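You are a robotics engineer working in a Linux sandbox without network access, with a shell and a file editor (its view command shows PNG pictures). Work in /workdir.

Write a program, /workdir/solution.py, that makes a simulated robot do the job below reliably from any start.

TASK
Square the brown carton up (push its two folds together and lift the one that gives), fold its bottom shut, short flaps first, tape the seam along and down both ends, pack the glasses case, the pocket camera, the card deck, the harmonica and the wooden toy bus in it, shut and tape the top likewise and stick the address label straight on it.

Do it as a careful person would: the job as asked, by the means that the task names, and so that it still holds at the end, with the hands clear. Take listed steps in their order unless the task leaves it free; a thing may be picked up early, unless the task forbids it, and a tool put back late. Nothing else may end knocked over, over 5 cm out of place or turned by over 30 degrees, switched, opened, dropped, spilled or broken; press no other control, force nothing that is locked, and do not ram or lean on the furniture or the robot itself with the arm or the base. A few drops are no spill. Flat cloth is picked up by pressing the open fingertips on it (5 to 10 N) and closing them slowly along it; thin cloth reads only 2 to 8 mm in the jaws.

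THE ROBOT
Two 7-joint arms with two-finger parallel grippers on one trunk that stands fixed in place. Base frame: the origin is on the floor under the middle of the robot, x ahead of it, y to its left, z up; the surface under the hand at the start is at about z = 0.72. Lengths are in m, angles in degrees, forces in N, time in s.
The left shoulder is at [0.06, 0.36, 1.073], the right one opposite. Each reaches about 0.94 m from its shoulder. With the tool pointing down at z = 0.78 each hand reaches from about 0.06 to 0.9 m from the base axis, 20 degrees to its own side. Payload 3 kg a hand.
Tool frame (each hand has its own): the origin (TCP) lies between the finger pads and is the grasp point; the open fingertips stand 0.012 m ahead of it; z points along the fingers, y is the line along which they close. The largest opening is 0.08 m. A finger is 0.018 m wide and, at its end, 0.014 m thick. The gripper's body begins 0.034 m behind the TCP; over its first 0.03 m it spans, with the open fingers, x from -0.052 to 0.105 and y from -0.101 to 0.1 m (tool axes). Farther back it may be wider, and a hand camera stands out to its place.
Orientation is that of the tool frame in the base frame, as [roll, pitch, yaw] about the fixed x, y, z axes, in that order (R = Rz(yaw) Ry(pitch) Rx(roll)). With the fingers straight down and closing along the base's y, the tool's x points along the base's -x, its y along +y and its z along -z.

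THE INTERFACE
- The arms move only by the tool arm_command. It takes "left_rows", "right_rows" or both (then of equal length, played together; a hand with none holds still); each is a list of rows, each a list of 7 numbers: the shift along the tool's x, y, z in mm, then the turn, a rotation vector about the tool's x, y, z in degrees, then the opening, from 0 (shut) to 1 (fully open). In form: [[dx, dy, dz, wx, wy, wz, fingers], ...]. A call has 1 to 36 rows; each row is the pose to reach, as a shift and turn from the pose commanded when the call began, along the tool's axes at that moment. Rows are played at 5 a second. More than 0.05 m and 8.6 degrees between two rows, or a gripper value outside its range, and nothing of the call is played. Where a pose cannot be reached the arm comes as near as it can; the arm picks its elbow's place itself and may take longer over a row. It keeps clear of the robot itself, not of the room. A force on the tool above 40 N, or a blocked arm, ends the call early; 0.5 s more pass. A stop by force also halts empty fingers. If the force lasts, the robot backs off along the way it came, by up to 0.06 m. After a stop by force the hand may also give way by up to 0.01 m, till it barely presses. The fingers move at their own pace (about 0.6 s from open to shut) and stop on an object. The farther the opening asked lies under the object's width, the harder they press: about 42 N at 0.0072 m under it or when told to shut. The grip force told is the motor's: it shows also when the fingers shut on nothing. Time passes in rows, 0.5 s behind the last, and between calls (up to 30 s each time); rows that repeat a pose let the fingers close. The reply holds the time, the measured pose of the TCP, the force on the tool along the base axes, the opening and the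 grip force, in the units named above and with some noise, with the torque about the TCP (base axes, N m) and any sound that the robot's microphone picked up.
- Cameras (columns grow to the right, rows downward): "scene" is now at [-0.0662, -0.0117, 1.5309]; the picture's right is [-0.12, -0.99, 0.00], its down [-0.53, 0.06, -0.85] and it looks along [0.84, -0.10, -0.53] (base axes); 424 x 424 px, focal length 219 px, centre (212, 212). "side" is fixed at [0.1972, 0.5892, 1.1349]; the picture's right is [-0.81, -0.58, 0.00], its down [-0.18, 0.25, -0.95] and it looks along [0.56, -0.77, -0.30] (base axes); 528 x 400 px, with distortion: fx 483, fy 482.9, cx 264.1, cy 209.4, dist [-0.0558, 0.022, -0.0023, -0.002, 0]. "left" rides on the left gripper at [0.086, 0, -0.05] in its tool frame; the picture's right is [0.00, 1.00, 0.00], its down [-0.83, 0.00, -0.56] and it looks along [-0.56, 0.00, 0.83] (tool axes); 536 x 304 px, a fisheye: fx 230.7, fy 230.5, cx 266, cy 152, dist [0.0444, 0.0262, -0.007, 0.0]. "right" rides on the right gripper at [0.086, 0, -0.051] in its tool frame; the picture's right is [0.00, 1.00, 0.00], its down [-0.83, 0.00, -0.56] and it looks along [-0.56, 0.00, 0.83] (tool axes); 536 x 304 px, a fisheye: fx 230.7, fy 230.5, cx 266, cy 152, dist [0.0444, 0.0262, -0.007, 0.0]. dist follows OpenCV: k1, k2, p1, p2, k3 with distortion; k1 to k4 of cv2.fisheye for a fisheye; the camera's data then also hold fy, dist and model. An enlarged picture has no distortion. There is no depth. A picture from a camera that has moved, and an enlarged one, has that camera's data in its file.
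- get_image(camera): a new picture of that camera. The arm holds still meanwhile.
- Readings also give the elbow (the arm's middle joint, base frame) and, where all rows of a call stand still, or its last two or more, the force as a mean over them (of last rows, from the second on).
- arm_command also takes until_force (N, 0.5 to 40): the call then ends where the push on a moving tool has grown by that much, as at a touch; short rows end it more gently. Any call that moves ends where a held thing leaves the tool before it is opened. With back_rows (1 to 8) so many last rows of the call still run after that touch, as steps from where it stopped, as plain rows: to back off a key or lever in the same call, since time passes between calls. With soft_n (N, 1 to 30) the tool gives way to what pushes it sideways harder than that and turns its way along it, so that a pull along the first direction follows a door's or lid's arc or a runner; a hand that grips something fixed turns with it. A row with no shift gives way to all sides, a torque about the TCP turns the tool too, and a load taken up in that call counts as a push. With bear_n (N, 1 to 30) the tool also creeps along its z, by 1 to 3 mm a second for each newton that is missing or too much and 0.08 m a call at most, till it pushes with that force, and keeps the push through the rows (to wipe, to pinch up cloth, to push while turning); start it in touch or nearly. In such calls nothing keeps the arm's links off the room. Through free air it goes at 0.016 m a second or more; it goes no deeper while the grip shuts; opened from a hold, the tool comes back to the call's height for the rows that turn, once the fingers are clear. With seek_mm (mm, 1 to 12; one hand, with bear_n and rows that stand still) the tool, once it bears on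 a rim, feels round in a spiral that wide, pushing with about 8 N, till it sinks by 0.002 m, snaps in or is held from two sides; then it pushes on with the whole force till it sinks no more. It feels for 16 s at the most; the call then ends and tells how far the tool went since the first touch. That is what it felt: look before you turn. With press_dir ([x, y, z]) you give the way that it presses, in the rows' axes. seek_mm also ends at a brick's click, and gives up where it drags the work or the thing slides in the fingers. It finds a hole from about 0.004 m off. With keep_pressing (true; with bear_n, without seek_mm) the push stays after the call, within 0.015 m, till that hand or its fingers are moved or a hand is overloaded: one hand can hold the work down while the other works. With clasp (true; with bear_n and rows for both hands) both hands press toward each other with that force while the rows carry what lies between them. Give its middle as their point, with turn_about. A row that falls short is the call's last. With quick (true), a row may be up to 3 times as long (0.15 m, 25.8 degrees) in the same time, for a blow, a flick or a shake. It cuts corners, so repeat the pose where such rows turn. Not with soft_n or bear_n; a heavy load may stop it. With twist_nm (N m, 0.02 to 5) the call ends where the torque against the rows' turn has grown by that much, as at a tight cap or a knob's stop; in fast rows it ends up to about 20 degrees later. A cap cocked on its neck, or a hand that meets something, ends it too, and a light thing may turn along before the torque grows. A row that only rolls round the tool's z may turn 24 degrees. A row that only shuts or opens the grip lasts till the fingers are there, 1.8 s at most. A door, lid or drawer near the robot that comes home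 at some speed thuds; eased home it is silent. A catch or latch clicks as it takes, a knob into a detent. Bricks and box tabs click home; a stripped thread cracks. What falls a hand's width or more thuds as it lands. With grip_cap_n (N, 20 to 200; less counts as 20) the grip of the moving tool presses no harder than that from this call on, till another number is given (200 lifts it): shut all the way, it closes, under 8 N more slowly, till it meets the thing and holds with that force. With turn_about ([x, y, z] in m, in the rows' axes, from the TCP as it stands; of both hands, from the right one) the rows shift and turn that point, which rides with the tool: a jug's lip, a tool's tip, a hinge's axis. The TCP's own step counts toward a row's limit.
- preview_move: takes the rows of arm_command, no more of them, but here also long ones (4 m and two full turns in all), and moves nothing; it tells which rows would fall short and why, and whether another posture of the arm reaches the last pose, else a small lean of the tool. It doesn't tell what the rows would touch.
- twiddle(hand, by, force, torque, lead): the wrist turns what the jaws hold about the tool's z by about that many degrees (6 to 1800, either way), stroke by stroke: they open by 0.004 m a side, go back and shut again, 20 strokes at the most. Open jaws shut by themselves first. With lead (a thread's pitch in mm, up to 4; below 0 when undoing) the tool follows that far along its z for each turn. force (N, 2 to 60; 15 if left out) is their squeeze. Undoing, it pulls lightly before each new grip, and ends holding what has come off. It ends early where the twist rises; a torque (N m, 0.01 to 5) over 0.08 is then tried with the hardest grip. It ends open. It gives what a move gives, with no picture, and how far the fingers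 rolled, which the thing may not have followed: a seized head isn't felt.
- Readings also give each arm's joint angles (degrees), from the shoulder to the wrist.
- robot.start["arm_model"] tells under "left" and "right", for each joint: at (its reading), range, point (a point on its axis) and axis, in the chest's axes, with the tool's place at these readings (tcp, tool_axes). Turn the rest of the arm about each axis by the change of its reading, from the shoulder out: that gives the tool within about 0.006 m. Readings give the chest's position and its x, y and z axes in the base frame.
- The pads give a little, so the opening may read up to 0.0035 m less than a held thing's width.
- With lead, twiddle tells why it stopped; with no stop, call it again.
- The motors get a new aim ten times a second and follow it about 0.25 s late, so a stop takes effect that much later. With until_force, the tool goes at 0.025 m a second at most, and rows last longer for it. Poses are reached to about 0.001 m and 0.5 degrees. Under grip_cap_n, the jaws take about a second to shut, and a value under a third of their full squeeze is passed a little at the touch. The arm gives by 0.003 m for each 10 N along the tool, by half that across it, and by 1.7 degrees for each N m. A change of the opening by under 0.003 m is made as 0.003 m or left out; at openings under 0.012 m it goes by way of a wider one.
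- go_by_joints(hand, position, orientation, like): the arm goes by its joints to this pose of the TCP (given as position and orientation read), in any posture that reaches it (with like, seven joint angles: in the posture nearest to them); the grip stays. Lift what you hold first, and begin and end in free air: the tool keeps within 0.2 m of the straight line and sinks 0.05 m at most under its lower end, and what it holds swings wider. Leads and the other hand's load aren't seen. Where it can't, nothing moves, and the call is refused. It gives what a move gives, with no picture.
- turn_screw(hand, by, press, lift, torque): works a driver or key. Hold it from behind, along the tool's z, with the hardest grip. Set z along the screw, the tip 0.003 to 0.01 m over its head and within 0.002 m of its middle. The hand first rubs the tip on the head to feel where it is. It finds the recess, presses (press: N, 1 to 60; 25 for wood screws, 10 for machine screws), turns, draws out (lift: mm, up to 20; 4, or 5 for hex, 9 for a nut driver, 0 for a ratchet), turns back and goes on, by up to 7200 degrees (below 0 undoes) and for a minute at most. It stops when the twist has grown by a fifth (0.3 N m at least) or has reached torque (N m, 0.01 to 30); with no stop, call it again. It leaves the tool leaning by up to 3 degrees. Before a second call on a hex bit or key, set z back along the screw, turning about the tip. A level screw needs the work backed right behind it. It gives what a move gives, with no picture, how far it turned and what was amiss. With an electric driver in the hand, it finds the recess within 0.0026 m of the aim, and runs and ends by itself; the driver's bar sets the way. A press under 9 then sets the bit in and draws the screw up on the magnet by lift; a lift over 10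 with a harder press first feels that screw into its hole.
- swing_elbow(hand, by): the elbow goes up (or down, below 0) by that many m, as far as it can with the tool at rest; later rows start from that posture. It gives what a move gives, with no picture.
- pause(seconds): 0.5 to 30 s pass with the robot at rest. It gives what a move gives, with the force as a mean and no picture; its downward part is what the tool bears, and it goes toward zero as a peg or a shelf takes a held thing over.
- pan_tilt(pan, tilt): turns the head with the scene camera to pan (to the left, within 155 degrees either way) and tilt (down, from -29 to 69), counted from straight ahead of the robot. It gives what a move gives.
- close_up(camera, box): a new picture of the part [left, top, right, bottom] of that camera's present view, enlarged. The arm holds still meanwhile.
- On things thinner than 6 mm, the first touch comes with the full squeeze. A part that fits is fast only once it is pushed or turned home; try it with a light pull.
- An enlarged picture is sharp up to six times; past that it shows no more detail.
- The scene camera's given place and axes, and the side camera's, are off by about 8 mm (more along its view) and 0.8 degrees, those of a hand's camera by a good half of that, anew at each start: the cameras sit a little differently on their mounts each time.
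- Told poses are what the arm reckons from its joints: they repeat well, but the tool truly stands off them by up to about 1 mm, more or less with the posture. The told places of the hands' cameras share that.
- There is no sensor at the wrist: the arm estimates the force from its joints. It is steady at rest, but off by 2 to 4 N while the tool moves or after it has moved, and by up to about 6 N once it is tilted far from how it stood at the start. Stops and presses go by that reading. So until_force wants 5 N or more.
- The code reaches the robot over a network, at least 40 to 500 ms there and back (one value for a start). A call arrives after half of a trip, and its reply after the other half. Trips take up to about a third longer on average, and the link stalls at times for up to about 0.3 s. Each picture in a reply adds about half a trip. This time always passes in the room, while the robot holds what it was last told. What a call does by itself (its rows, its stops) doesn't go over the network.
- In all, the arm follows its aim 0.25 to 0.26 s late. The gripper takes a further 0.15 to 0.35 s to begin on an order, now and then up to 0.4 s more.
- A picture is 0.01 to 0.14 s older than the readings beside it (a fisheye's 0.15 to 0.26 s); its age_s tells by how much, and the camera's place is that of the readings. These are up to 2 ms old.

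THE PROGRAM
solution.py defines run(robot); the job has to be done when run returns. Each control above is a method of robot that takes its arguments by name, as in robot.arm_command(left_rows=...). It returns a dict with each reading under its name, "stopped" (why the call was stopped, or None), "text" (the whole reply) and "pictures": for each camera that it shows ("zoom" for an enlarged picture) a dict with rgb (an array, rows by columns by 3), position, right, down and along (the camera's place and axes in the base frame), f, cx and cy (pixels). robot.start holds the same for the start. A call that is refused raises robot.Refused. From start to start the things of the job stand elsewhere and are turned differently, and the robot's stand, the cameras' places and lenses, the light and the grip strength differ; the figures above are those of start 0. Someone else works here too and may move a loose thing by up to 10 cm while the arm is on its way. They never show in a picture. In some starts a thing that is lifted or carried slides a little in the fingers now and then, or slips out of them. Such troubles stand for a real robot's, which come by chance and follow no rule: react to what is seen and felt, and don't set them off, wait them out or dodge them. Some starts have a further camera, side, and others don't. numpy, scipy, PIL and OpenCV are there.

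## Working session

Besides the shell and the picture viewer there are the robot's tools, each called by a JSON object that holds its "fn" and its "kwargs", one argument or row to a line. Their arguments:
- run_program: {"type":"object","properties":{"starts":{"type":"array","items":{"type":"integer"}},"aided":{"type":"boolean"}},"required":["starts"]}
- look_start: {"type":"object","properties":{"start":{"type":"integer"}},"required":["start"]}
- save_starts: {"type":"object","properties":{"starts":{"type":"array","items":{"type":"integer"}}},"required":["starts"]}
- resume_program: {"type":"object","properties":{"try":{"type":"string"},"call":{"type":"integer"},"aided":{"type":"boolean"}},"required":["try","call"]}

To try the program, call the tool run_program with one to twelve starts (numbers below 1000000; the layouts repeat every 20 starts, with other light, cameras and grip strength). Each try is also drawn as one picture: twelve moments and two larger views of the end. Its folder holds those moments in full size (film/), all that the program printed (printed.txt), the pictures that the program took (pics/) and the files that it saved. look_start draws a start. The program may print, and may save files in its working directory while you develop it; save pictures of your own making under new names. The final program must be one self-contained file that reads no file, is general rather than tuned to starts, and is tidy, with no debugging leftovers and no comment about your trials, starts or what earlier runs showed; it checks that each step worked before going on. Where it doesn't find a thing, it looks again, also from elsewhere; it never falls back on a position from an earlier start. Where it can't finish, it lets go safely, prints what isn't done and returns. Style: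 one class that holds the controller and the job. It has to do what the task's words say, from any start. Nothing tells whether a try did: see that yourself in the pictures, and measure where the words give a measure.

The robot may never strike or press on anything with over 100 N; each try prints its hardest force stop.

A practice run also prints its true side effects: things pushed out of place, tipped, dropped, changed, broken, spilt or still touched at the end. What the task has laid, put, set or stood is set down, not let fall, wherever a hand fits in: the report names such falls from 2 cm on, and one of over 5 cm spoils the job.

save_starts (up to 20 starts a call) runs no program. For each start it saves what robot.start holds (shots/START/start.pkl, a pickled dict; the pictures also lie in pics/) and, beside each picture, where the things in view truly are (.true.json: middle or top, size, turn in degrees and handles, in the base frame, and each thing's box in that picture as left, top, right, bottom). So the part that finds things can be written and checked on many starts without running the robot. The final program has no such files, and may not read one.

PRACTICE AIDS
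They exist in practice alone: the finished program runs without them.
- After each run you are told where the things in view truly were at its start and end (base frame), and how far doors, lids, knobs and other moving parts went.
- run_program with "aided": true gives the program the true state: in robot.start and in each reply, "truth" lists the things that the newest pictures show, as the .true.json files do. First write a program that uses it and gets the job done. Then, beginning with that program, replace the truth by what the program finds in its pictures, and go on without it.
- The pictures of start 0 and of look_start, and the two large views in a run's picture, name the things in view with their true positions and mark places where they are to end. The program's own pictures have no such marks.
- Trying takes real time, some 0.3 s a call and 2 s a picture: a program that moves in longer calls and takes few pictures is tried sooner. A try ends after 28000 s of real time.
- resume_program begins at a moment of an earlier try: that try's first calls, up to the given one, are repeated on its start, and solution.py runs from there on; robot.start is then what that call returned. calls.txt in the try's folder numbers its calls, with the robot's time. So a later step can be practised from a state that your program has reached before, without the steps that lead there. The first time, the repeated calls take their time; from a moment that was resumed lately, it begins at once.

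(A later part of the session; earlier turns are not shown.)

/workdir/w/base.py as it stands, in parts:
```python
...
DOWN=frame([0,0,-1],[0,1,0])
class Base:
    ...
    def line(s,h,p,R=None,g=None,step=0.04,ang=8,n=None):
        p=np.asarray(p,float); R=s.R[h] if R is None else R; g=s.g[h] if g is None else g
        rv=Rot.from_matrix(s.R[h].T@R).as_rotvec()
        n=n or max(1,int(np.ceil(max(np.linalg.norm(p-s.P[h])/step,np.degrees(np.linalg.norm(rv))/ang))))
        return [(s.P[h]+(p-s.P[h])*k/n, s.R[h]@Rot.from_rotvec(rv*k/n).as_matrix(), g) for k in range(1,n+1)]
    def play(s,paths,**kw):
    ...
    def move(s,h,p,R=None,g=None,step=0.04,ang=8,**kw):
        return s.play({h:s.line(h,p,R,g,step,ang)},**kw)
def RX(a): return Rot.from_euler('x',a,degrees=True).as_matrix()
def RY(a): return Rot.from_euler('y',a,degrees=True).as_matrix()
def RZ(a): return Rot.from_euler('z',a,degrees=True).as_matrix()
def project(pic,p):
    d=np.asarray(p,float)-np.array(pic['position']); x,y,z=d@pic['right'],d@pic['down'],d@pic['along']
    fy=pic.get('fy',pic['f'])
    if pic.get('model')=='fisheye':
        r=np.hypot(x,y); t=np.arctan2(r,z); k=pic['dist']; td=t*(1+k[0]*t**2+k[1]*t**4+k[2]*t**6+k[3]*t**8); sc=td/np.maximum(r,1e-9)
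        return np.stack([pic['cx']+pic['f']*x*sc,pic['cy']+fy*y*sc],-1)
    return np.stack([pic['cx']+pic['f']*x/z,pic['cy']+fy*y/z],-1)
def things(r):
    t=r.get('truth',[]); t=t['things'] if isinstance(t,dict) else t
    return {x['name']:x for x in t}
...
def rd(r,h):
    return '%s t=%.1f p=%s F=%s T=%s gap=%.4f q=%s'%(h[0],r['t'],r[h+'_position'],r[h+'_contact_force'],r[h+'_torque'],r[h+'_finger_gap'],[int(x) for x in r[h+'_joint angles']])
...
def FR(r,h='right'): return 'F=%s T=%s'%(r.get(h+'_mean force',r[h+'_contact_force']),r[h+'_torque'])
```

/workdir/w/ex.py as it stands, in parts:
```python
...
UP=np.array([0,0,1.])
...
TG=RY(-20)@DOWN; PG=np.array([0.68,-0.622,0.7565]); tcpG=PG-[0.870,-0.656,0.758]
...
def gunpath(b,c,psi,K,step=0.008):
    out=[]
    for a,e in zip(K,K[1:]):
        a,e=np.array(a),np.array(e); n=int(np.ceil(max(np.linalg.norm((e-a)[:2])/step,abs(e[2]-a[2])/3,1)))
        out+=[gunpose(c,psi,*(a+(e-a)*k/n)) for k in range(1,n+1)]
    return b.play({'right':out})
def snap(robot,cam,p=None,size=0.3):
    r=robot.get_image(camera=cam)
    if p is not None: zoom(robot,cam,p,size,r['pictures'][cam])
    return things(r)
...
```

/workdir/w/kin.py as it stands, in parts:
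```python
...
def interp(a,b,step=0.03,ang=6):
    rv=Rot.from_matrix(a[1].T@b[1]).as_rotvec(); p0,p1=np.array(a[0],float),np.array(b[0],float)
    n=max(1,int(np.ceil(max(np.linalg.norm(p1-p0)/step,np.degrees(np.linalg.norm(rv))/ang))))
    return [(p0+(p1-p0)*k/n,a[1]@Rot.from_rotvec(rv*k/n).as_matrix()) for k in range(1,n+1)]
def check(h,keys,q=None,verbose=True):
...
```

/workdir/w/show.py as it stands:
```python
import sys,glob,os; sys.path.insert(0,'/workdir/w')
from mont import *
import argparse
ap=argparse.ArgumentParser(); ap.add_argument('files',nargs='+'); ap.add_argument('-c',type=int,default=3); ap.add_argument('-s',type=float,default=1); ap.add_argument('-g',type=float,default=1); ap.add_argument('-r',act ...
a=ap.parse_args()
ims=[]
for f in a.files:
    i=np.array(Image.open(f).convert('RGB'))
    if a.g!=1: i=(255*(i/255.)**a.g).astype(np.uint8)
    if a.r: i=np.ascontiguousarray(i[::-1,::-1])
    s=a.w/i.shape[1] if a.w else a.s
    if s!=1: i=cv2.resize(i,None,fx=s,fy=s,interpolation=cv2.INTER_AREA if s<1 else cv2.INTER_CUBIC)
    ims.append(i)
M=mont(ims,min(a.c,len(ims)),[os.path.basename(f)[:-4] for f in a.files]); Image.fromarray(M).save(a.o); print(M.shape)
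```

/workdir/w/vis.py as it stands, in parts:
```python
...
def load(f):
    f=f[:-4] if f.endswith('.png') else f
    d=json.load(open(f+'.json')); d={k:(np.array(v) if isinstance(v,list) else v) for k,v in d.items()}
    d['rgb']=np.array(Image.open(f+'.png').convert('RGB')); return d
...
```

View /workdir/w/v.png

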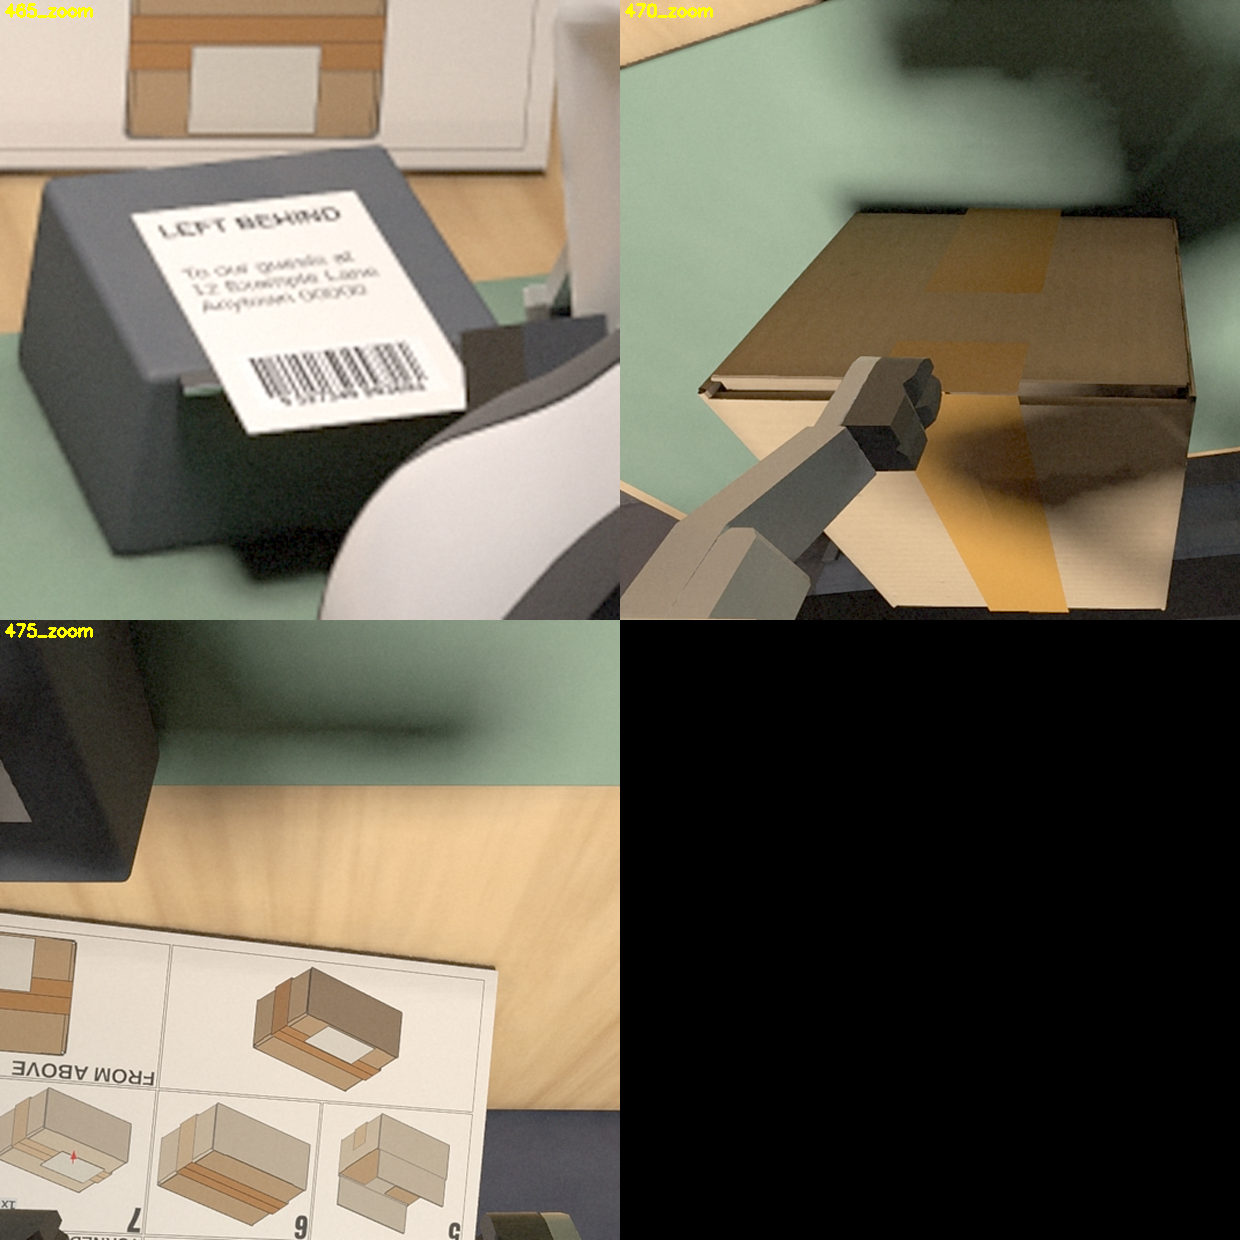

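```bash
cd /workdir; cat w/vis.py; cat > w/wall.py <<'EOF'
import sys,json,cv2,numpy as np
exec(open('/workdir/w/base.py').read())
def wallview(f,c,psi,sg,top=0.8338):
    pic=json.load(open(f[:-4]+'.json')); im=cv2.imread(f)
    ax=RZ(psi-180)@np.array([1.,0,0])*sg; lat=np.cross([0,0,1],ax)
    y,z=np.meshgrid(np.arange(-.09,.09,.0005),np.arange(0.01,-.115,-.0005))
    P=np.r_[c,top]+ax*0.1135+y[...,None]*lat+z[...,None]*[0,0,1]
    uv=project(pic,P.reshape(-1,3)).reshape(*y.shape,2).astype(np.float32)
    o=cv2.remap(im,uv[...,0],uv[...,1],cv2.INTER_LINEAR); o=(np.clip(o/np.median(o[40:200,60:300])*0.45,0,1)**0.8*255).astype(np.uint8)
    for k in range(11): cv2.line(o,(0,20+20*k),(14 if k%5 else 30,20+20*k),(0,0,255),1)
    return o
if __name__=='__main__':
    a=sys.argv[1:]; cv2.imwrite('/workdir/w/v.png',np.hstack([wallview(f,[0.7035,-0.1745],164.2,int(s)) for f,s in zip(a[::2],a[1::2])]))
EOF
python w/wall.py runs/060_start1/pics/470_zoom.png 1 runs/058_start1/pics/447_zoom.png -1
```

```text
import json, numpy as np, cv2
from PIL import Image
from base import *
def load(f):
    f=f[:-4] if f.endswith('.png') else f
    d=json.load(open(f+'.json')); d={k:(np.array(v) if isinstance(v,list) else v) for k,v in d.items()}
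    d['rgb']=np.array(Image.open(f+'.png').convert('RGB')); return d
def ray(pic,u,v):
    x=(u-pic['cx'])/pic['f']; y=(v-pic['cy'])/pic.get('fy',pic['f'])
    if pic.get('model')=='fisheye':
        td=np.hypot(x,y); t=td; k=pic['dist']
        for _ in range(20): t=td/(1+k[0]*t**2+k[1]*t**4+k[2]*t**6+k[3]*t**8)
        s=np.tan(t)/max(td,1e-9); x*=s;y*=s
    return unit(x*pic['right']+y*pic['down']+pic['along'])
def onz(pic,u,v,z):
    r=ray(pic,u,v); return pic['position']+r*(z-pic['position'][2])/r[2]
def tri(obs):
    A=np.zeros((3,3));b=np.zeros(3)
    for pic,u,v in obs:
        r=ray(pic,u,v); M=np.eye(3)-np.outer(r,r); A+=M; b+=M@pic['position']
    p=np.linalg.solve(A,b); return p,[np.round(project(pic,p)-(u,v),1) for pic,u,v in obs]
def ortho(pic,x0,x1,y0,y1,z,res=0.0005,grid=0.01,g=1):
    xs=np.arange(x1,x0,-res); ys=np.arange(y1,y0,-res)
    X,Y=np.meshgrid(xs,ys,indexing='ij'); P=np.stack([X,Y,np.full_like(X,z)],-1)
    uv=project(pic,P).astype(np.float32)
    im=cv2.remap(pic['rgb'],uv[...,0]-0.5,uv[...,1]-0.5,cv2.INTER_LINEAR)
    im=(255*(im/255.)**g).astype(np.uint8)
    if grid:
        for x in np.arange(np.ceil(x0/grid),x1/grid)*grid:
            r=int(round((x1-x)/res)); cv2.putText(im,'%.2f'%x,(0,r+3),0,0.33,(255,255,0),1)
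            for y in np.arange(np.ceil(y0/grid),y1/grid)*grid:
                c=int(round((y1-y)/res)); cv2.circle(im,(c,r),1,(0,255,255),-1)
        for y in np.arange(np.ceil(y0/grid/2),y1/grid/2)*grid*2:
            c=int(round((y1-y)/res)); cv2.putText(im,'%.2f'%y,(c-14,10),0,0.33,(255,255,0),1)
    return im
```

View /workdir/w/v.png

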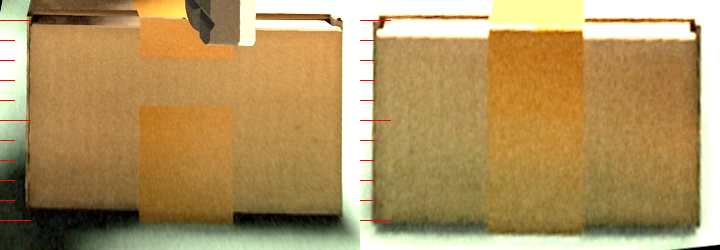

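```bash
cd /workdir
cat w/base.py w/ex.py > solution.py; cat >> solution.py <<'EOF'
def run(robot):
    b=Base(robot); b.g['right']=0; c=np.array([0.7035,-0.1745,0.8338]); psi=164.2
    def go(*K,step=0.006):
        gunpath(b,c,psi,[go.k,*K],step); go.k=K[-1]; print(np.round(K[-1],4),FR(b.last),b.last['right_finger_gap'])
    go.k=(-0.133,-0.05,10)
    for s in (-0.129,-0.127,-0.125,-0.123,-0.121,-0.119,-0.117): go((s,-0.05,10))
    for z in np.arange(-0.044,-0.004,0.006): go((-0.117,z,10))
    go((-0.119,0.004,10),(-0.114,0.009,5),(-0.105,0.0095,0)); go((-0.01,0.0095,-10))
    go((-0.01,0.13,-20),step=0.02); b.move('right',[0.66,-0.6,1.0],TG)
    b.move('left',b.P['left']+[0,0.03,0.05]); b.move('left',[0.6,0.1,1.0],DOWN); b.move('left',[0.75,0.0,0.95],RZ(90)@DOWN); b.move('left',[0.80,-0.10,0.90],RX(-25)@RZ(140)@DOWN)
    snap(robot,'left',[0.812,-0.205,0.78],0.2)
EOF
```

```text
(no output)
```

{"fn": "resume_program", "kwargs": {
  "try": "058_start1",
  "call": 370,
  "aided": true
}}

```text
start 1: the program crashed; ended at 716 s after 22 calls; force stops 0; side effects: parcel gun is still touched; picture: runs/061_start1/film.png
truly, at the start (base frame, m): brown carton middle [0.705, -0.11, 0.731], turned -90.0 degrees; glasses case middle [0.87, 0.12, 0.746], turned -90.0 degrees; brown carton inside top [0.66, -0.11, 0.812], turned -90.0 degrees; pocket camera middle [0.77, 0.195, 0.743], turned -90.0 degrees; card deck middle [0.77, 0.074, 0.738], turned -90.0 degrees; harmonica middle [0.66, 0.12, 0.739], turned -90.0 degrees; wooden toy bus middle [0.695, -0.465, 0.746], turned -90.0 degrees; address label middle [0.825, -0.475, 0.804], turned -90.0 degrees; brown carton back bottom flap middle [0.614, -0.27, 0.74], turned to 0.0 degrees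 (shut 90.0, open 0.0); brown carton front bottom flap middle [0.614, -0.11, 0.731], turned to 0.0 degrees (shut 90.0, open 0.0); brown carton left bottom flap middle [0.618, -0.08, 0.737], turned to 0.0 degrees (shut 90.0, open 0.0); brown carton back wall middle [0.705, -0.27, 0.74], turned to 178.0 degrees (shut 90.0, open 0.0); brown carton left wall middle [0.705, -0.08, 0.737], turned to 2.0 degrees (shut 90.0, open 0.0); green work board middle [0.735, -0.21, 0.724], turned -90.0 degrees; brown carton back top flap middle [0.796, -0.27, 0.74], turned to 0.0 degrees (shut 90.0, open 0.0); brown carton left top flap middle [0.792, -0.08, 0.737], turned to 0.0 degrees (shut 90.0, open 0.0)
truly, at the end (base frame, m): brown carton middle [0.68, -0.254, 0.781], turned 164.0 degrees; glasses case middle [0.783, -0.194, 0.753], turned 73.0 degrees; harmonica middle [0.702, -0.174, 0.795], turned 74.0 degrees; address label middle [0.825, -0.476, 0.804], turned -90.0 degrees; red tape gun middle [0.712, -0.583, 1.002], turned 0.0 degrees; brown carton back top flap middle [0.715, -0.136, 0.832], turned to 90.3 degrees (shut 90.0, open 0.0); brown carton back wall middle [0.726, -0.097, 0.781], turned to 89.6 degrees (shut 90.0, open 0.0); brown carton left top flap middle [0.772, -0.194, 0.828], turned to 90.0 degrees (shut 90.0, open 0.0); brown carton right top flap middle [0.635, -0.156, 0.828], turned to 90.0 degrees (shut 90.0, open 0.0); brown carton front top flap middle [0.691, -0.214, 0.832], turned to 90.3 degrees (shut 90.0, open 0.0); brown carton back bottom flap middle [0.715, -0.136, 0.731], turned to 90.0 degrees (shut 90.0, open 0.0); brown carton left wall middle [0.811, -0.206, 0.781], turned to 90.4 degrees (shut 90.0, open 0.0); brown carton right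 wall middle [0.596, -0.144, 0.781], turned to 90.4 degrees (shut 90.0, open 0.0); green work board middle [0.735, -0.211, 0.724], turned -90.0 degrees; brown carton front bottom flap middle [0.691, -0.214, 0.731], turned to 90.0 degrees (shut 90.0, open 0.0); label feeder middle [0.851, -0.476, 0.766], turned -90.0 degrees
truly, parts that move: brown carton back bottom flap turns from 90 (shut) to 0 (open) degrees: 0 at the start, 0 to 90 on the way, 90 at the end; brown carton front bottom flap turns from 90 (shut) to 0 (open) degrees: 0 at the start, 0 to 90 on the way, 90 at the end; brown carton left bottom flap turns from 90 (shut) to 0 (open) degrees: 0 at the start, 0 to 0 on the way, 0 at the end; brown carton back wall turns from 90 (shut) to 0 (open) degrees: 178 at the start, 89.6 to 178 on the way, 89.6 at the end; brown carton left wall turns from 90 (shut) to 0 (open) degrees: 2 at the start, 2 to 90.4 on the way, 90.4 at the end; brown carton back top flap turns from 90 (shut) to 0 (open) degrees: 0 at the start, 0 to 90.3 on the way, 90.3 at the end; brown carton left top flap turns from 90 (shut) to 0 (open) degrees: 0 at the start, 0 to 90 on the way, 90 at the end; brown carton right top flap turns from 90 (shut) to 0 (open) degrees: 90 at the start, 90 to 90 on the way, 90 at the end
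[-0.129 -0.05  10.   ] F=[3.2, -0.7, -4.5] T=[-0.03, 0.25, 0.47] 0.0218
[-0.127 -0.05  10.   ] F=[3.1, -1.4, -4.9] T=[0.11, 0.21, 0.34] 0.0218
[-0.125 -0.05  10.   ] F=[3.6, 0.1, -5.7] T=[0.29, 0.22, 0.38] 0.0218
[-0.123 -0.05  10.   ] F=[5.5, -1.3, -5.4] T=[0.01, -0.24, 0.3] 0.0218
[-0.121 -0.05  10.   ] F=[6.0, -2.2, -4.8] T=[0.02, -0.36, 0.23] 0.0218
NOTE heard: rip, snap, rip
[-0.119 -0.05  10.   ] F=[6.9, -1.4, -4.4] T=[-0.06, -0.56, 0.12] 0.0218
[-0.117 -0.05  10.   ] F=[9.6, -2.7, -5.0] T=[-0.05, -0.71, 0.37] 0.0222
NOTE heard: snap, rip
[-0.117 -0.044 10.   ] F=[7.9, -1.3, -6.7] T=[-0.13, -0.63, 0.24] 0.0222
[-0.117 -0.038 10.   ] F=[6.8, -1.7, -6.3] T=[-0.08, -0.71, 0.3] 0.0222
NOTE heard: rip
[-0.117 -0.032 10.   ] F=[5.9, -1.6, -5.5] T=[-0.02, -0.49, 0.06] 0.0222
[-0.117 -0.026 10.   ] F=[6.9, -2.2, -5.1] T=[-0.19, -0.52, 0.2] 0.0222
[-0.117 -0.02  10.   ] F=[6.8, -2.4, -6.9] T=[0.01, -0.68, 0.16] 0.0222
NOTE heard: rip
[-0.117 -0.014 10.   ] F=[5.3, -2.9, -4.4] T=[-0.2, -0.55, -0.04] 0.0222
[-1.17e-01 -8.00e-03  1.00e+01] F=[7.0, -1.5, -5.1] T=[-0.15, -0.51, 0.09] 0.0222
NOTE heard: rip
[-0.105   0.0095  0.    ] F=[3.4, -0.6, 2.8] T=[0.3, 0.4, 0.39] 0.0218
NOTE heard: rip, rip, rip
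[-1.0e-02  9.5e-03 -1.0e+01] F=[4.7, -2.2, 6.1] T=[0.22, -0.03, 0.33] 0.0218
NOTE heard: snap
[-1.0e-02  1.3e-01 -2.0e+01] F=[2.9, 0.5, -4.5] T=[0.02, 0.29, 0.25] 0.0218
NOTE left hand out of reach, approached as far as the arm can: row 3 (row 3: joint 7 at its end (1 is at the shoulder); short by 0.016 m and 7.0 degrees)
OFF left [ 0.8 -0.1  0.9] [0.7646, -0.028, 0.9256]
STOP l t=715.9 p=[0.7646, -0.028, 0.9256] F=[0.1, 0.9, 0.8] T=[0.14, -0.14, -0.13] gap=0.0503 q=[46, 79, -73, 33, 78, 90, 118]
```

```bash
cd /workdir
cat >> w/ex.py <<'EOF'
def LR(p,az=0,k=90): return RZ(az)@RY(p-90)@RZ(k)@DOWN
EOF
cat w/base.py w/ex.py > solution.py; cat >> solution.py <<'EOF'
def run(robot):
    b=Base(robot); R=LR(35); p=np.array([0.775,-0.476,0.811]); b.go_on=1
    b.move('right',p-R[:,2]*0.08,R,0.375); r=b.move('right',p-R[:,2]*0.02,step=0.02); r=b.move('right',p,step=0.005); print(rd(r,'right')); snap(robot,'right',p+[0.02,0,0],0.12)
    r=b.play({'right':[(p,R,0.0)]*7},grip_cap_n=20); print(rd(r,'right')); T=snap(robot,'right',p+[0.02,0,0],0.12); print(T.get('address label'))
    for d in ([-0.01,0,0.005],[-0.03,0,0.02],[-0.05,0,0.05],[-0.08,0,0.08],[-0.11,0,0.11]):
        r=b.move('right',p+d,step=0.005); print(rd(r,'right')); T=snap(robot,'right',b.P['right']+[0.04,0,-0.02],0.18); print(T.get('address label'))
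EOF
```

```text
(no output)
```

{"fn": "resume_program", "kwargs": {
  "try": "058_start1",
  "call": 402,
  "aided": true
}}

```text
start 1: the program ran to its end; ended at 755 s after 23 calls; force stops 0; side effects: parcel label is still touched; picture: runs/062_start1/film.png
truly, at the start (base frame, m): brown carton middle [0.705, -0.11, 0.731], turned -90.0 degrees; glasses case middle [0.87, 0.12, 0.746], turned -90.0 degrees; brown carton inside top [0.66, -0.11, 0.812], turned -90.0 degrees; pocket camera middle [0.77, 0.195, 0.743], turned -90.0 degrees; card deck middle [0.77, 0.074, 0.738], turned -90.0 degrees; harmonica middle [0.66, 0.12, 0.739], turned -90.0 degrees; wooden toy bus middle [0.695, -0.465, 0.746], turned -90.0 degrees; address label middle [0.825, -0.475, 0.804], turned -90.0 degrees; brown carton back bottom flap middle [0.614, -0.27, 0.74], turned to 0.0 degrees (shut 90.0, open 0.0); brown carton front bottom flap middle [0.614, -0.11, 0.731], turned to 0.0 degrees (shut 90.0, open 0.0); brown carton left bottom flap middle [0.618, -0.08, 0.737], turned to 0.0 degrees (shut 90.0, open 0.0); brown carton back wall middle [0.705, -0.27, 0.74], turned to 178.0 degrees (shut 90.0, open 0.0); brown carton left wall middle [0.705, -0.08, 0.737], turned to 2.0 degrees (shut 90.0, open 0.0); green work board middle [0.735, -0.21, 0.724], turned -90.0 degrees; brown carton back top flap middle [0.796, -0.27, 0.74], turned to 0.0 degrees (shut 90.0, open 0.0); brown carton left top flap middle [0.792, -0.08, 0.737], turned to 0.0 degrees (shut 90.0, open 0.0)
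truly, at the end (base frame, m): brown carton middle [0.68, -0.253, 0.781], turned 164.0 degrees; address label middle [0.811, -0.472, 0.817], turned -89.0 degrees; label feeder middle [0.851, -0.476, 0.766], turned -90.0 degrees; red tape gun middle [0.73, -0.606, 0.758], turned 0.0 degrees; brown carton front top flap middle [0.692, -0.214, 0.832], turned to 90.3 degrees (shut 90.0, open 0.0); brown carton left wall middle [0.811, -0.206, 0.781], turned to 90.4 degrees (shut 90.0, open 0.0); brown carton left top flap middle [0.772, -0.194, 0.828], turned to 90.0 degrees (shut 90.0, open 0.0); green work board middle [0.735, -0.21, 0.724], turned -90.0 degrees; brown carton front bottom flap middle [0.692, -0.214, 0.731], turned to 90.0 degrees (shut 90.0, open 0.0); brown carton back top flap middle [0.715, -0.136, 0.832], turned to 90.3 degrees (shut 90.0, open 0.0); brown carton right top flap middle [0.635, -0.156, 0.828], turned to 90.0 degrees (shut 90.0, open 0.0); carton leaflet middle [1.121, -0.454, 0.853], turned -100.0 degrees; brown carton back bottom flap middle [0.715, -0.136, 0.731], turned to 90.0 degrees (shut 90.0, open 0.0); brown carton right wall middle [0.596, -0.144, 0.781], turned to 90.4 degrees (shut 90.0, open 0.0); brown carton back wall middle [0.727, -0.096, 0.781], turned to 89.6 degrees (shut 90.0, open 0.0); small soap dish middle [0.785, 0.43, 0.732], turned -90.0 degrees
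truly, parts that move: brown carton back bottom flap turns from 90 (shut) to 0 (open) degrees: 0 at the start, 0 to 90 on the way, 90 at the end; brown carton front bottom flap turns from 90 (shut) to 0 (open) degrees: 0 at the start, 0 to 90 on the way, 90 at the end; brown carton left bottom flap turns from 90 (shut) to 0 (open) degrees: 0 at the start, 0 to 0 on the way, 0 at the end; brown carton back wall turns from 90 (shut) to 0 (open) degrees: 178 at the start, 89.6 to 178 on the way, 89.6 at the end; brown carton left wall turns from 90 (shut) to 0 (open) degrees: 2 at the start, 2 to 90.4 on the way, 90.4 at the end; brown carton back top flap turns from 90 (shut) to 0 (open) degrees: 0 at the start, 0 to 90.3 on the way, 90.3 at the end; brown carton left top flap turns from 90 (shut) to 0 (open) degrees: 0 at the start, 0 to 90 on the way, 90 at the end; brown carton front top flap turns from 90 (shut) to 0 (open) degrees: 90.3 at the start, 90.3 to 90.3 on the way, 90.3 at the end
 can: row 2 (row 2: joint 6 at its end (1 is at the shoulder); short by 0.003 m and 0.0 degrees)
r t=749.1 p=[0.7764, -0.4771, 0.8205] F=[7.4, 1.0, 8.5] T=[-0.15, -0.44, -0.22] gap=0.0016 q=[-36, 57, 31, 108, 1, -33, -123]
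{'name': 'address label', 'centre': [0.821, -0.475, 0.823], 'size': [0.076, 0.114, 0.0], 'yaw': -90.0, 'tilt': 32, 'foot_top_z': [0.804, 0.843]}
NOTE right hand out of reach, approached as far as the arm can: row 2 (row 2: joint 6 at its end (1 is at the shoulder); short by 0.005 m and 0.0 degrees)
OFF right [ 0.745 -0.476  0.831] [0.7711, -0.4769, 0.8223]
r t=750.5 p=[0.7711, -0.4769, 0.8223] F=[5.8, 1.4, 6.1] T=[-0.07, -0.08, -0.29] gap=0.0008 q=[-37, 56, 31, 110, 1, -33, -123]
{'name': 'address label', 'centre': [0.815, -0.475, 0.824], 'size': [0.076, 0.114, 0.0], 'yaw': -90.0, 'tilt': 34, 'foot_top_z': [0.804, 0.845]}
NOTE right hand out of reach, approached as far as the arm can: row 3 (row 3: joint 6 at its end (1 is at the shoulder); short by 0.003 m and 0.0 degrees) / the right forearm leant on something, up to 29 N / stopped in row 4 (right hand): the arm was blocked; the commanded pose is now the measured one
r t=752.0 p=[0.7639, -0.4741, 0.8233] F=[1.2, 0.6, 1.0] T=[-0.06, -0.04, -0.33] gap=0.0004 q=[-37, 55, 31, 111, 1, -33, -122]
{'name': 'address label', 'centre': [0.813, -0.472, 0.815], 'size': [0.076, 0.114, 0.0], 'yaw': -89.0, 'tilt': 2, 'foot_top_z': [0.804, 0.827]}
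NOTE right hand out of reach, approached as far as the arm can: row 1 (row 1: joint 6 at its end (1 is at the shoulder); short by 0.005 m and 0.0 degrees) / the right forearm leant on something, up to 11 N
OFF right [ 0.695 -0.476  0.891] [0.7637, -0.4738, 0.8232]
r t=753.2 p=[0.7637, -0.4738, 0.8232] F=[0.7, -0.2, 1.6] T=[-0.04, -0.01, -0.33] gap=0.0004 q=[-37, 55, 31, 111, 1, -33, -122]
{'name': 'address label', 'centre': [0.812, -0.472, 0.815], 'size': [0.076, 0.114, 0.0], 'yaw': -89.0, 'tilt': 18, 'foot_top_z': [0.803, 0.826]}
NOTE right hand out of reach, approached as far as the arm can: row 1 (row 1: joint 6 at its end (1 is at the shoulder); short by 0.005 m and 0.0 degrees) / the right forearm leant on something, up to 11 N
OFF right [ 0.665 -0.476  0.921] [0.7636, -0.4737, 0.8231]
r t=754.3 p=[0.7636, -0.4737, 0.8231] F=[1.2, -0.1, 1.3] T=[-0.07, -0.01, -0.31] gap=0.0004 q=[-37, 55, 31, 111, 1, -33, -122]
{'name': 'address label', 'centre': [0.811, -0.472, 0.817], 'size': [0.076, 0.114, 0.0], 'yaw': -89.0, 'tilt': 23, 'foot_top_z': [0.803, 0.831]}
```

```bash
cd /workdir; head -c 1300 runs/062_start1/printed.txt; cat w/kin.py; python w/show.py $(ls runs/062_start1/pics/*zoom*.png | tail -7 | head -4) -c 2 -w 500
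```

```text
NOTE right hand out of reach, approached as far as the arm can: row 1 (row 1: joint 6 at its end (1 is at the shoulder); short by 0.03 m and 2.0 degrees)
OFF right [ 0.709 -0.476  0.857] [0.6624, -0.4759, 0.8992]
r t=745.2 p=[0.7745, -0.4757, 0.8112] F=[0.5, 1.1, 1.2] T=[-0.17, 0.09, -0.08] gap=0.0300 q=[-32, 54, 26, 108, 3, -27, -119]
r t=747.7 p=[0.7783, -0.4772, 0.8198] F=[1.4, 2.4, 11.9] T=[-0.42, -0.46, -0.43] gap=0.0020 q=[-35, 57, 29, 108, 0, -33, -120]
{'name': 'address label', 'centre': [0.827, -0.476, 0.813], 'size': [0.076, 0.114, 0.0], 'yaw': -90.0, 'tilt': 0, 'foot_top_z': [0.804, 0.823]}
NOTE right hand out of reach, approached as far as the arm can: row 2 (row 2: joint 6 at its end (1 is at the shoulder); short by 0.003 m and 0.0 degrees)
r t=749.1 p=[0.7764, -0.4771, 0.8205] F=[7.4, 1.0, 8.5] T=[-0.15, -0.44, -0.22] gap=0.0016 q=[-36, 57, 31, 108, 1, -33, -123]
{'name': 'address label', 'centre': [0.821, -0.475, 0.823], 'size': [0.076, 0.114, 0.0], 'yaw': -90.0, 'tilt': 32, 'foot_top_z': [0.804, 0.843]}
NOTE right hand out of reach, approached as far as the arm can: row 2 (row 2: joint 6 at its end (1 is at the shoulder); short by 0.005 m and 0.0 degrees)
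OFF right [ 0.745 -0.476  0.831] [0.7711, -0.4769, 0.8223]
r t=750.5 p=[0.7711, -0.4769, 0.8223] F=[5.8, 1.4, import numpy as np, pickle
from scipy.spatial.transform import Rotation as Rot
from base import *
ST=pickle.load(open('/workdir/shots/0/start.pkl','rb'))
CH=np.array([0,0,1.073])
def rodr(a,t):
    K=np.array([[0,-a[2],a[1]],[a[2],0,-a[0]],[-a[1],a[0],0]]); return np.eye(3)+np.sin(t)*K+(1-np.cos(t))*K@K
class Arm:
    def __init__(s,h,st=ST):
        m=st['arm_model'][h]; s.h=h
        s.q0=np.array(m['at']); s.rng=np.array(m['range']); s.pt=np.array(m['point'])+CH; s.ax=np.array([unit(a) for a in m['axis']])
        s.tcp=np.array(m['tcp'])+CH; s.R0=Rot.from_matrix(np.array(m['tool_axes']).T).as_matrix()
    def fk(s,q,full=False):
        R=np.eye(3); t=np.zeros(3); P=[];A=[]
        for i in range(7):
            P.append(R@s.pt[i]+t); A.append(R@s.ax[i])
            Q=rodr(s.ax[i],np.radians(q[i]-s.q0[i]))
            t=t+R@(s.pt[i]-Q@s.pt[i]); R=R@Q
        p=R@s.tcp+t; Rt=R@s.R0
        return (p,Rt,np.array(P),np.array(A)) if full else (p,Rt)
    def ik(s,p,R,q,it=60,margin=3,centre=0.0):
        q=np.array(q,float); lo,hi=s.rng[:,0]+margin,s.rng[:,1]-margin
        for k in range(it):
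            pp,RR,P,A=s.fk(q,True)
            e=np.r_[p-pp,0.3*Rot.from_matrix(R@RR.T).as_rotvec()]
            if np.linalg.norm(e)<2e-4 and (centre==0 or k>8): break
            J=np.vstack([np.cross(A,pp-P).T,0.3*A.T])
            w=np.ones(7)
            for _ in range(3):
                Jw=J*w; Ji=Jw.T@np.linalg.inv(Jw@Jw.T+1e-4*np.eye(6))
                dq=w*(Ji@e)
                if centre:
                    u=(q-(lo+hi)/2)/((hi-lo)/2); g=-centre*u**5
                    dq+=w*((np.eye(7)-Ji@Jw)@g)
                bad=((q<=lo+1e-6)&(dq<0))|((q>=hi-1e-6)&(dq>0))
                if not (bad&(w>0)).any(): break
                w[bad]=0
            dq=np.degrees(dq); dq*=min(1,15/max(1e-9,abs(dq).max()))
            q=np.clip(q+dq,lo,hi)
        pp,RR=s.fk(q)
        return q,np.linalg.norm(p-pp),np.degrees(np.linalg.norm(Rot.from_matrix(R@RR.T).as_rotvec()))
    def solve(s,p,R,n=12,seed=0):
        rs=np.random.RandomState(seed); out=[]
        for k in range(n):
            q0=s.q0 if k==0 else s.rng[:,0]+rs.rand(7)*(s.rng[:,1]-s.rng[:,0])
            q,ep,er=s.ik(np.array(p,float),R,q0)
            if ep<1e-3 and er<0.5: out.append(q)
        return out
    def track(s,poses,q=None,centre=0.1):
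        q=s.q0 if q is None else q; out=[]
        for p,R in poses:
            q,ep,er=s.ik(np.array(p,float),R,q,centre=centre,it=25); out.append((q,ep,er))
        return out
ARM={h:Arm(h) for h in('left','right')}
def RX(a): return Rot.from_euler('x',a,degrees=True).as_matrix()
def RY(a): return Rot.from_euler('y',a,degrees=True).as_matrix()
def RZ(a): return Rot.from_euler('z',a,degrees=True).as_matrix()
def interp(a,b,step=0.03,ang=6):
    rv=Rot.from_matrix(a[1].T@b[1]).as_rotvec(); p0,p1=np.array(a[0],float),np.array(b[0],float)
    n=max(1,int(np.ceil(max(np.linalg.norm(p1-p0)/step,np.degrees(np.linalg.norm(rv))/ang))))
    return [(p0+(p1-p0)*k/n,a[1]@Rot.from_rotvec(rv*k/n).as_matrix()) for k in range(1,n+1)]
def check(h,keys,q=None,verbose=True):
    A=ARM[h]; q=A.q0 if q is None else q; cur=A.fk(q); worst=0
    for k in keys:
        o=A.track(interp(cur,k),q); q=o[-1][0]; cur=k
        ep=max(x[1] for x in o); er=max(x[2] for x in o); worst=max(worst,ep)
        if verbose:
            P=A.fk(q,True)[2]
            print(h,np.round(k[0],3),'q',np.round(q).astype(int),'err %.0fmm %.0fdeg'%(ep*1e3,er),'elbow',np.round(P[3],2),'wrist',np.round(P[5],2),'d=%.3f'%np.linalg.norm(P[5]-P[0]))
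    return q,worst
(1000, 1000, 3)
```

View /workdir/w/v.png

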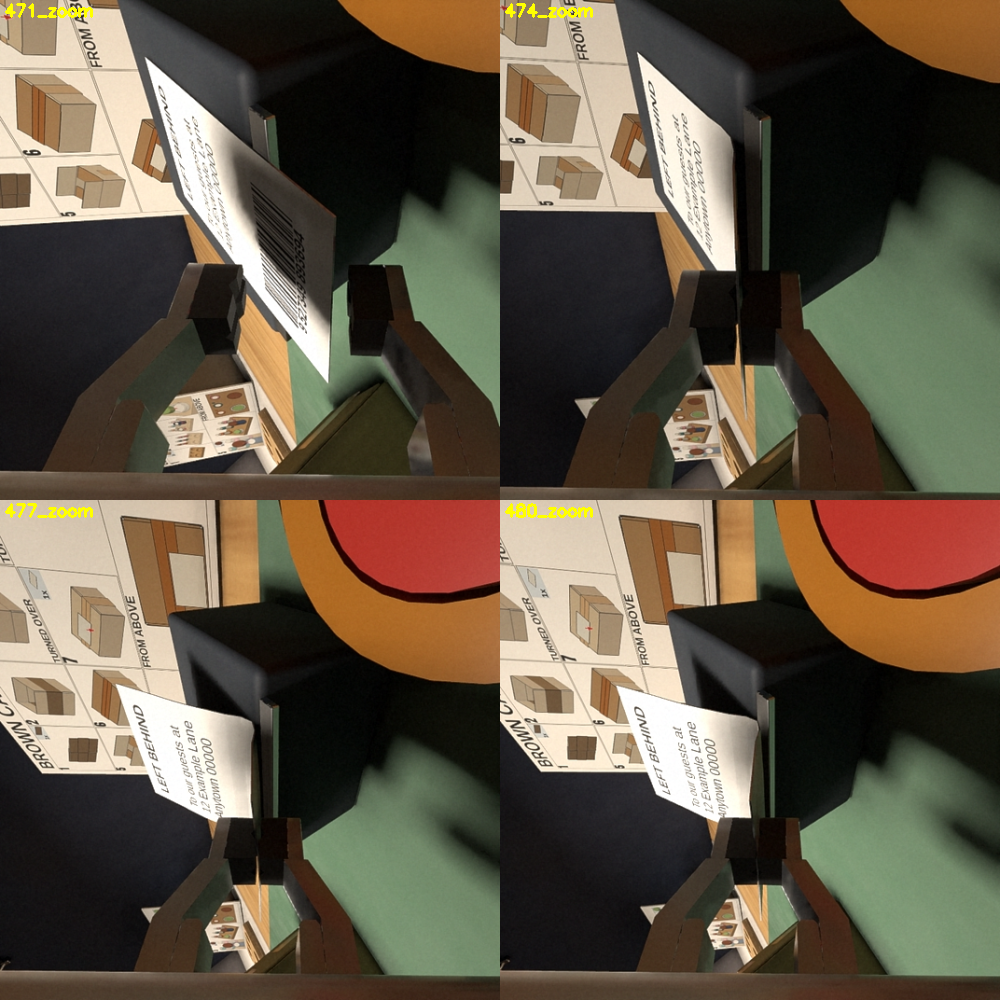

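```bash
cd /workdir
cat > w/k6.py <<'EOF'
import sys; sys.path.insert(0,'w')
from kin import *
def LR(p,az=0,k=90): return RZ(az)@RY(p-90)@RZ(k)@DOWN
for k in (90,-90):
  for p in (50,60):
    print('k',k,'pitch',p)
    check('right',[([0.66,-0.45,0.98],RZ(k)@DOWN),([0.73,-0.476,0.88],LR(p,0,k)),([0.784,-0.476,0.826],LR(p,0,k)),([0.72,-0.476,0.95],LR(p,0,k)),([0.667,-0.12,0.95],LR(p,-16,k)),([0.667,-0.12,0.86],LR(p,-16,k)),([0.644,-0.2,0.86],LR(p,-16,k))])
EOF
python w/k6.py | cut -c1-110
```

```text
k 90 pitch 50
right [ 0.66 -0.45  0.98] q [ -5  16  -4 112   1  52 -99] err 0mm 0deg elbow [ 0.22 -0.38  1.36] wrist [ 0.57 
right [ 0.73  -0.476  0.88 ] q [ -31   35   25  121   20  -13 -126] err 0mm 0deg elbow [ 0.29 -0.45  1.29] wri
right [ 0.784 -0.476  0.826] q [ -23   47   18  106   18  -12 -124] err 0mm 0deg elbow [ 0.33 -0.45  1.23] wri
right [ 0.72  -0.476  0.95 ] q [ -32   24   25  125   17   -6 -120] err 0mm 0deg elbow [ 0.25 -0.43  1.33] wri
right [ 0.667 -0.12   0.95 ] q [ 91  49 -66 121  46  13 -72] err 0mm 0deg elbow [ 0.13 -0.1   1.25] wrist [ 0.
right [ 0.667 -0.12   0.86 ] q [ 81  54 -52 118  51   4 -74] err 0mm 0deg elbow [ 0.17 -0.09  1.22] wrist [ 0.
right [ 0.644 -0.2    0.86 ] q [ 67  41 -39 128  54 -10 -89] err 0mm 0deg elbow [ 0.21 -0.15  1.27] wrist [ 0.
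k 90 pitch 60
right [ 0.66 -0.45  0.98] q [ -5  16  -4 112   1  52 -99] err 0mm 0deg elbow [ 0.22 -0.38  1.36] wrist [ 0.57 
right [ 0.73  -0.476  0.88 ] q [ -17   31    9  118   17    2 -117] err 0mm 0deg elbow [ 0.29 -0.41  1.3 ] wri
right [ 0.784 -0.476  0.826] q [ -13   44    6  103   15    3 -115] err 0mm 0deg elbow [ 0.33 -0.42  1.24] wri
right [ 0.72  -0.476  0.95 ] q [ -15   21    7  121   16    9 -115] err 0mm 0deg elbow [ 0.25 -0.4   1.34] wri
right [ 0.667 -0.12   0.95 ] q [ 62  25 -41 120 -14  18 -34] err 0mm 0deg elbow [ 0.2  -0.22  1.33] wrist [ 0.
right [ 0.667 -0.12   0.86 ] q [ 58  36 -36 120 -11   9 -32] err 0mm 0deg elbow [ 0.23 -0.18  1.29] wrist [ 0.
right [ 0.644 -0.2    0.86 ] q [ 54  31 -39 131 -15   1 -36] err 0mm 0deg elbow [ 0.23 -0.21  1.31] wrist [ 0.
k -90 pitch 50
right [ 0.66 -0.45  0.98] q [ -1  16  -8 112   3  53  80] err 0mm 0deg elbow [ 0.22 -0.37  1.36] wrist [ 0.57 
right [ 0.73  -0.476  0.88 ] q [-33  36  31 117  43 -13  31] err 0mm 0deg elbow [ 0.29 -0.46  1.29] wrist [ 0.
right [ 0.784 -0.476  0.826] q [-23  48  22 102  44 -11  30] err 0mm 0deg elbow [ 0.34 -0.44  1.23] wrist [ 0.
right [ 0.72  -0.476  0.95 ] q [-22  23  19 120  54  -3  28] err 0mm 0deg elbow [ 0.25 -0.41  1.33] wrist [ 0.
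right [ 0.667 -0.12   0.95 ] q [ 96  62 -73 118  68  24  95] err 0mm 0deg elbow [ 0.11 -0.06  1.2 ] wrist [ 0.
right [ 0.667 -0.12   0.86 ] q [ 90  67 -62 115  78  17  91] err 0mm 0deg elbow [ 0.13 -0.05  1.16] wrist [ 0.
right [ 0.644 -0.2    0.86 ] q [ 83  56 -56 122  93   7  65] err 0mm 0deg elbow [ 0.16 -0.08  1.21] wrist [ 0.
k -90 pitch 60
right [ 0.66 -0.45  0.98] q [ -1  16  -8 112   3  53  80] err 0mm 0deg elbow [ 0.22 -0.37  1.36] wrist [ 0.57 
right [ 0.73  -0.476  0.88 ] q [ -9  31   3 116  33   4  50] err 0mm 0deg elbow [ 0.29 -0.39  1.3 ] wrist [ 0.
right [ 0.784 -0.476  0.826] q [ -5  44  -1 101  37   6  49] err 0mm 0deg elbow [ 0.34 -0.39  1.24] wrist [ 0.
right [ 0.72  -0.476  0.95 ] q [  6  22 -14 119  38  13  49] err 0mm 0deg elbow [ 0.25 -0.36  1.34] wrist [ 0.
right [ 0.667 -0.12   0.95 ] q [ 93  57 -74 116  61  34  97] err 0mm 0deg elbow [ 0.12 -0.08  1.23] wrist [ 0.
right [ 0.667 -0.12   0.86 ] q [ 88  65 -65 113  72  28  92] err 0mm 0deg elbow [ 0.15 -0.06  1.18] wrist [ 0.
right [ 0.644 -0.2    0.86 ] q [ 85  57 -62 123  80  22  76] err 0mm 0deg elbow [ 0.16 -0.08  1.21] wrist [ 0.
```

```bash
cd /workdir; cat >> w/ex.py <<'EOF'
def lab(robot,cam='right'):
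    t=things(robot.get_image(camera=cam)).get('address label'); return t and (t['centre'],t['yaw'],t['tilt'],t['foot_top_z'])
def labpose(H,az,a,gap,p=57,L=0.036,deep=0.017):
    R=LR(p,az); f=RZ(az)@np.array([1.,0,0]); t=np.radians(a); e=H-f*L*np.cos(t)+UP*L*np.sin(t); n=R[:,1]*np.sign(R[2,1])
    return e+R[:,2]*(deep-0.012)+n*gap/2,R,gap/0.08
EOF
cat w/base.py w/ex.py > solution.py; cat >> solution.py <<'EOF'
def run(robot):
    b=Base(robot); H=np.array([0.804,-0.476,0.804])
    p,R,g=labpose(H,0,0,0.04)
    b.move('right',[0.70,-0.476,0.95],R,g); b.move('right',p+[-0.012,0,0.04]); b.move('right',p+[-0.012,0,-0.004],step=0.01); r=b.move('right',p+[0,0,-0.004],step=0.004); print(rd(r,'right'),lab(robot))
    for A in ((0,6,12,18,24,30),(36,42,48,54,57)):
        r=b.play({'right':[labpose(H,0,a,np.interp(a,[0,30,57],[0.04,0.025,0.013])) for a in A]}); print(FR(r),lab(robot)); snap(robot,'right',H,0.14)
    r=b.play({'right':[labpose(H,0,57,g) for g in (0.009,0.005,0.002,0,0,0,0)]},grip_cap_n=20); print(rd(r,'right'),lab(robot)); snap(robot,'right',H,0.14)
    p=b.P['right']
    for d in ([0,0,0.015],[0,0,0.04],[-0.01,0,0.08],[-0.03,0,0.12]):
        r=b.move('right',p+d,step=0.005); print(rd(r,'right'),lab(robot)); snap(robot,'right',b.P['right']+[0.03,0,-0.03],0.18)
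EOF
```

```text
(no output)
```

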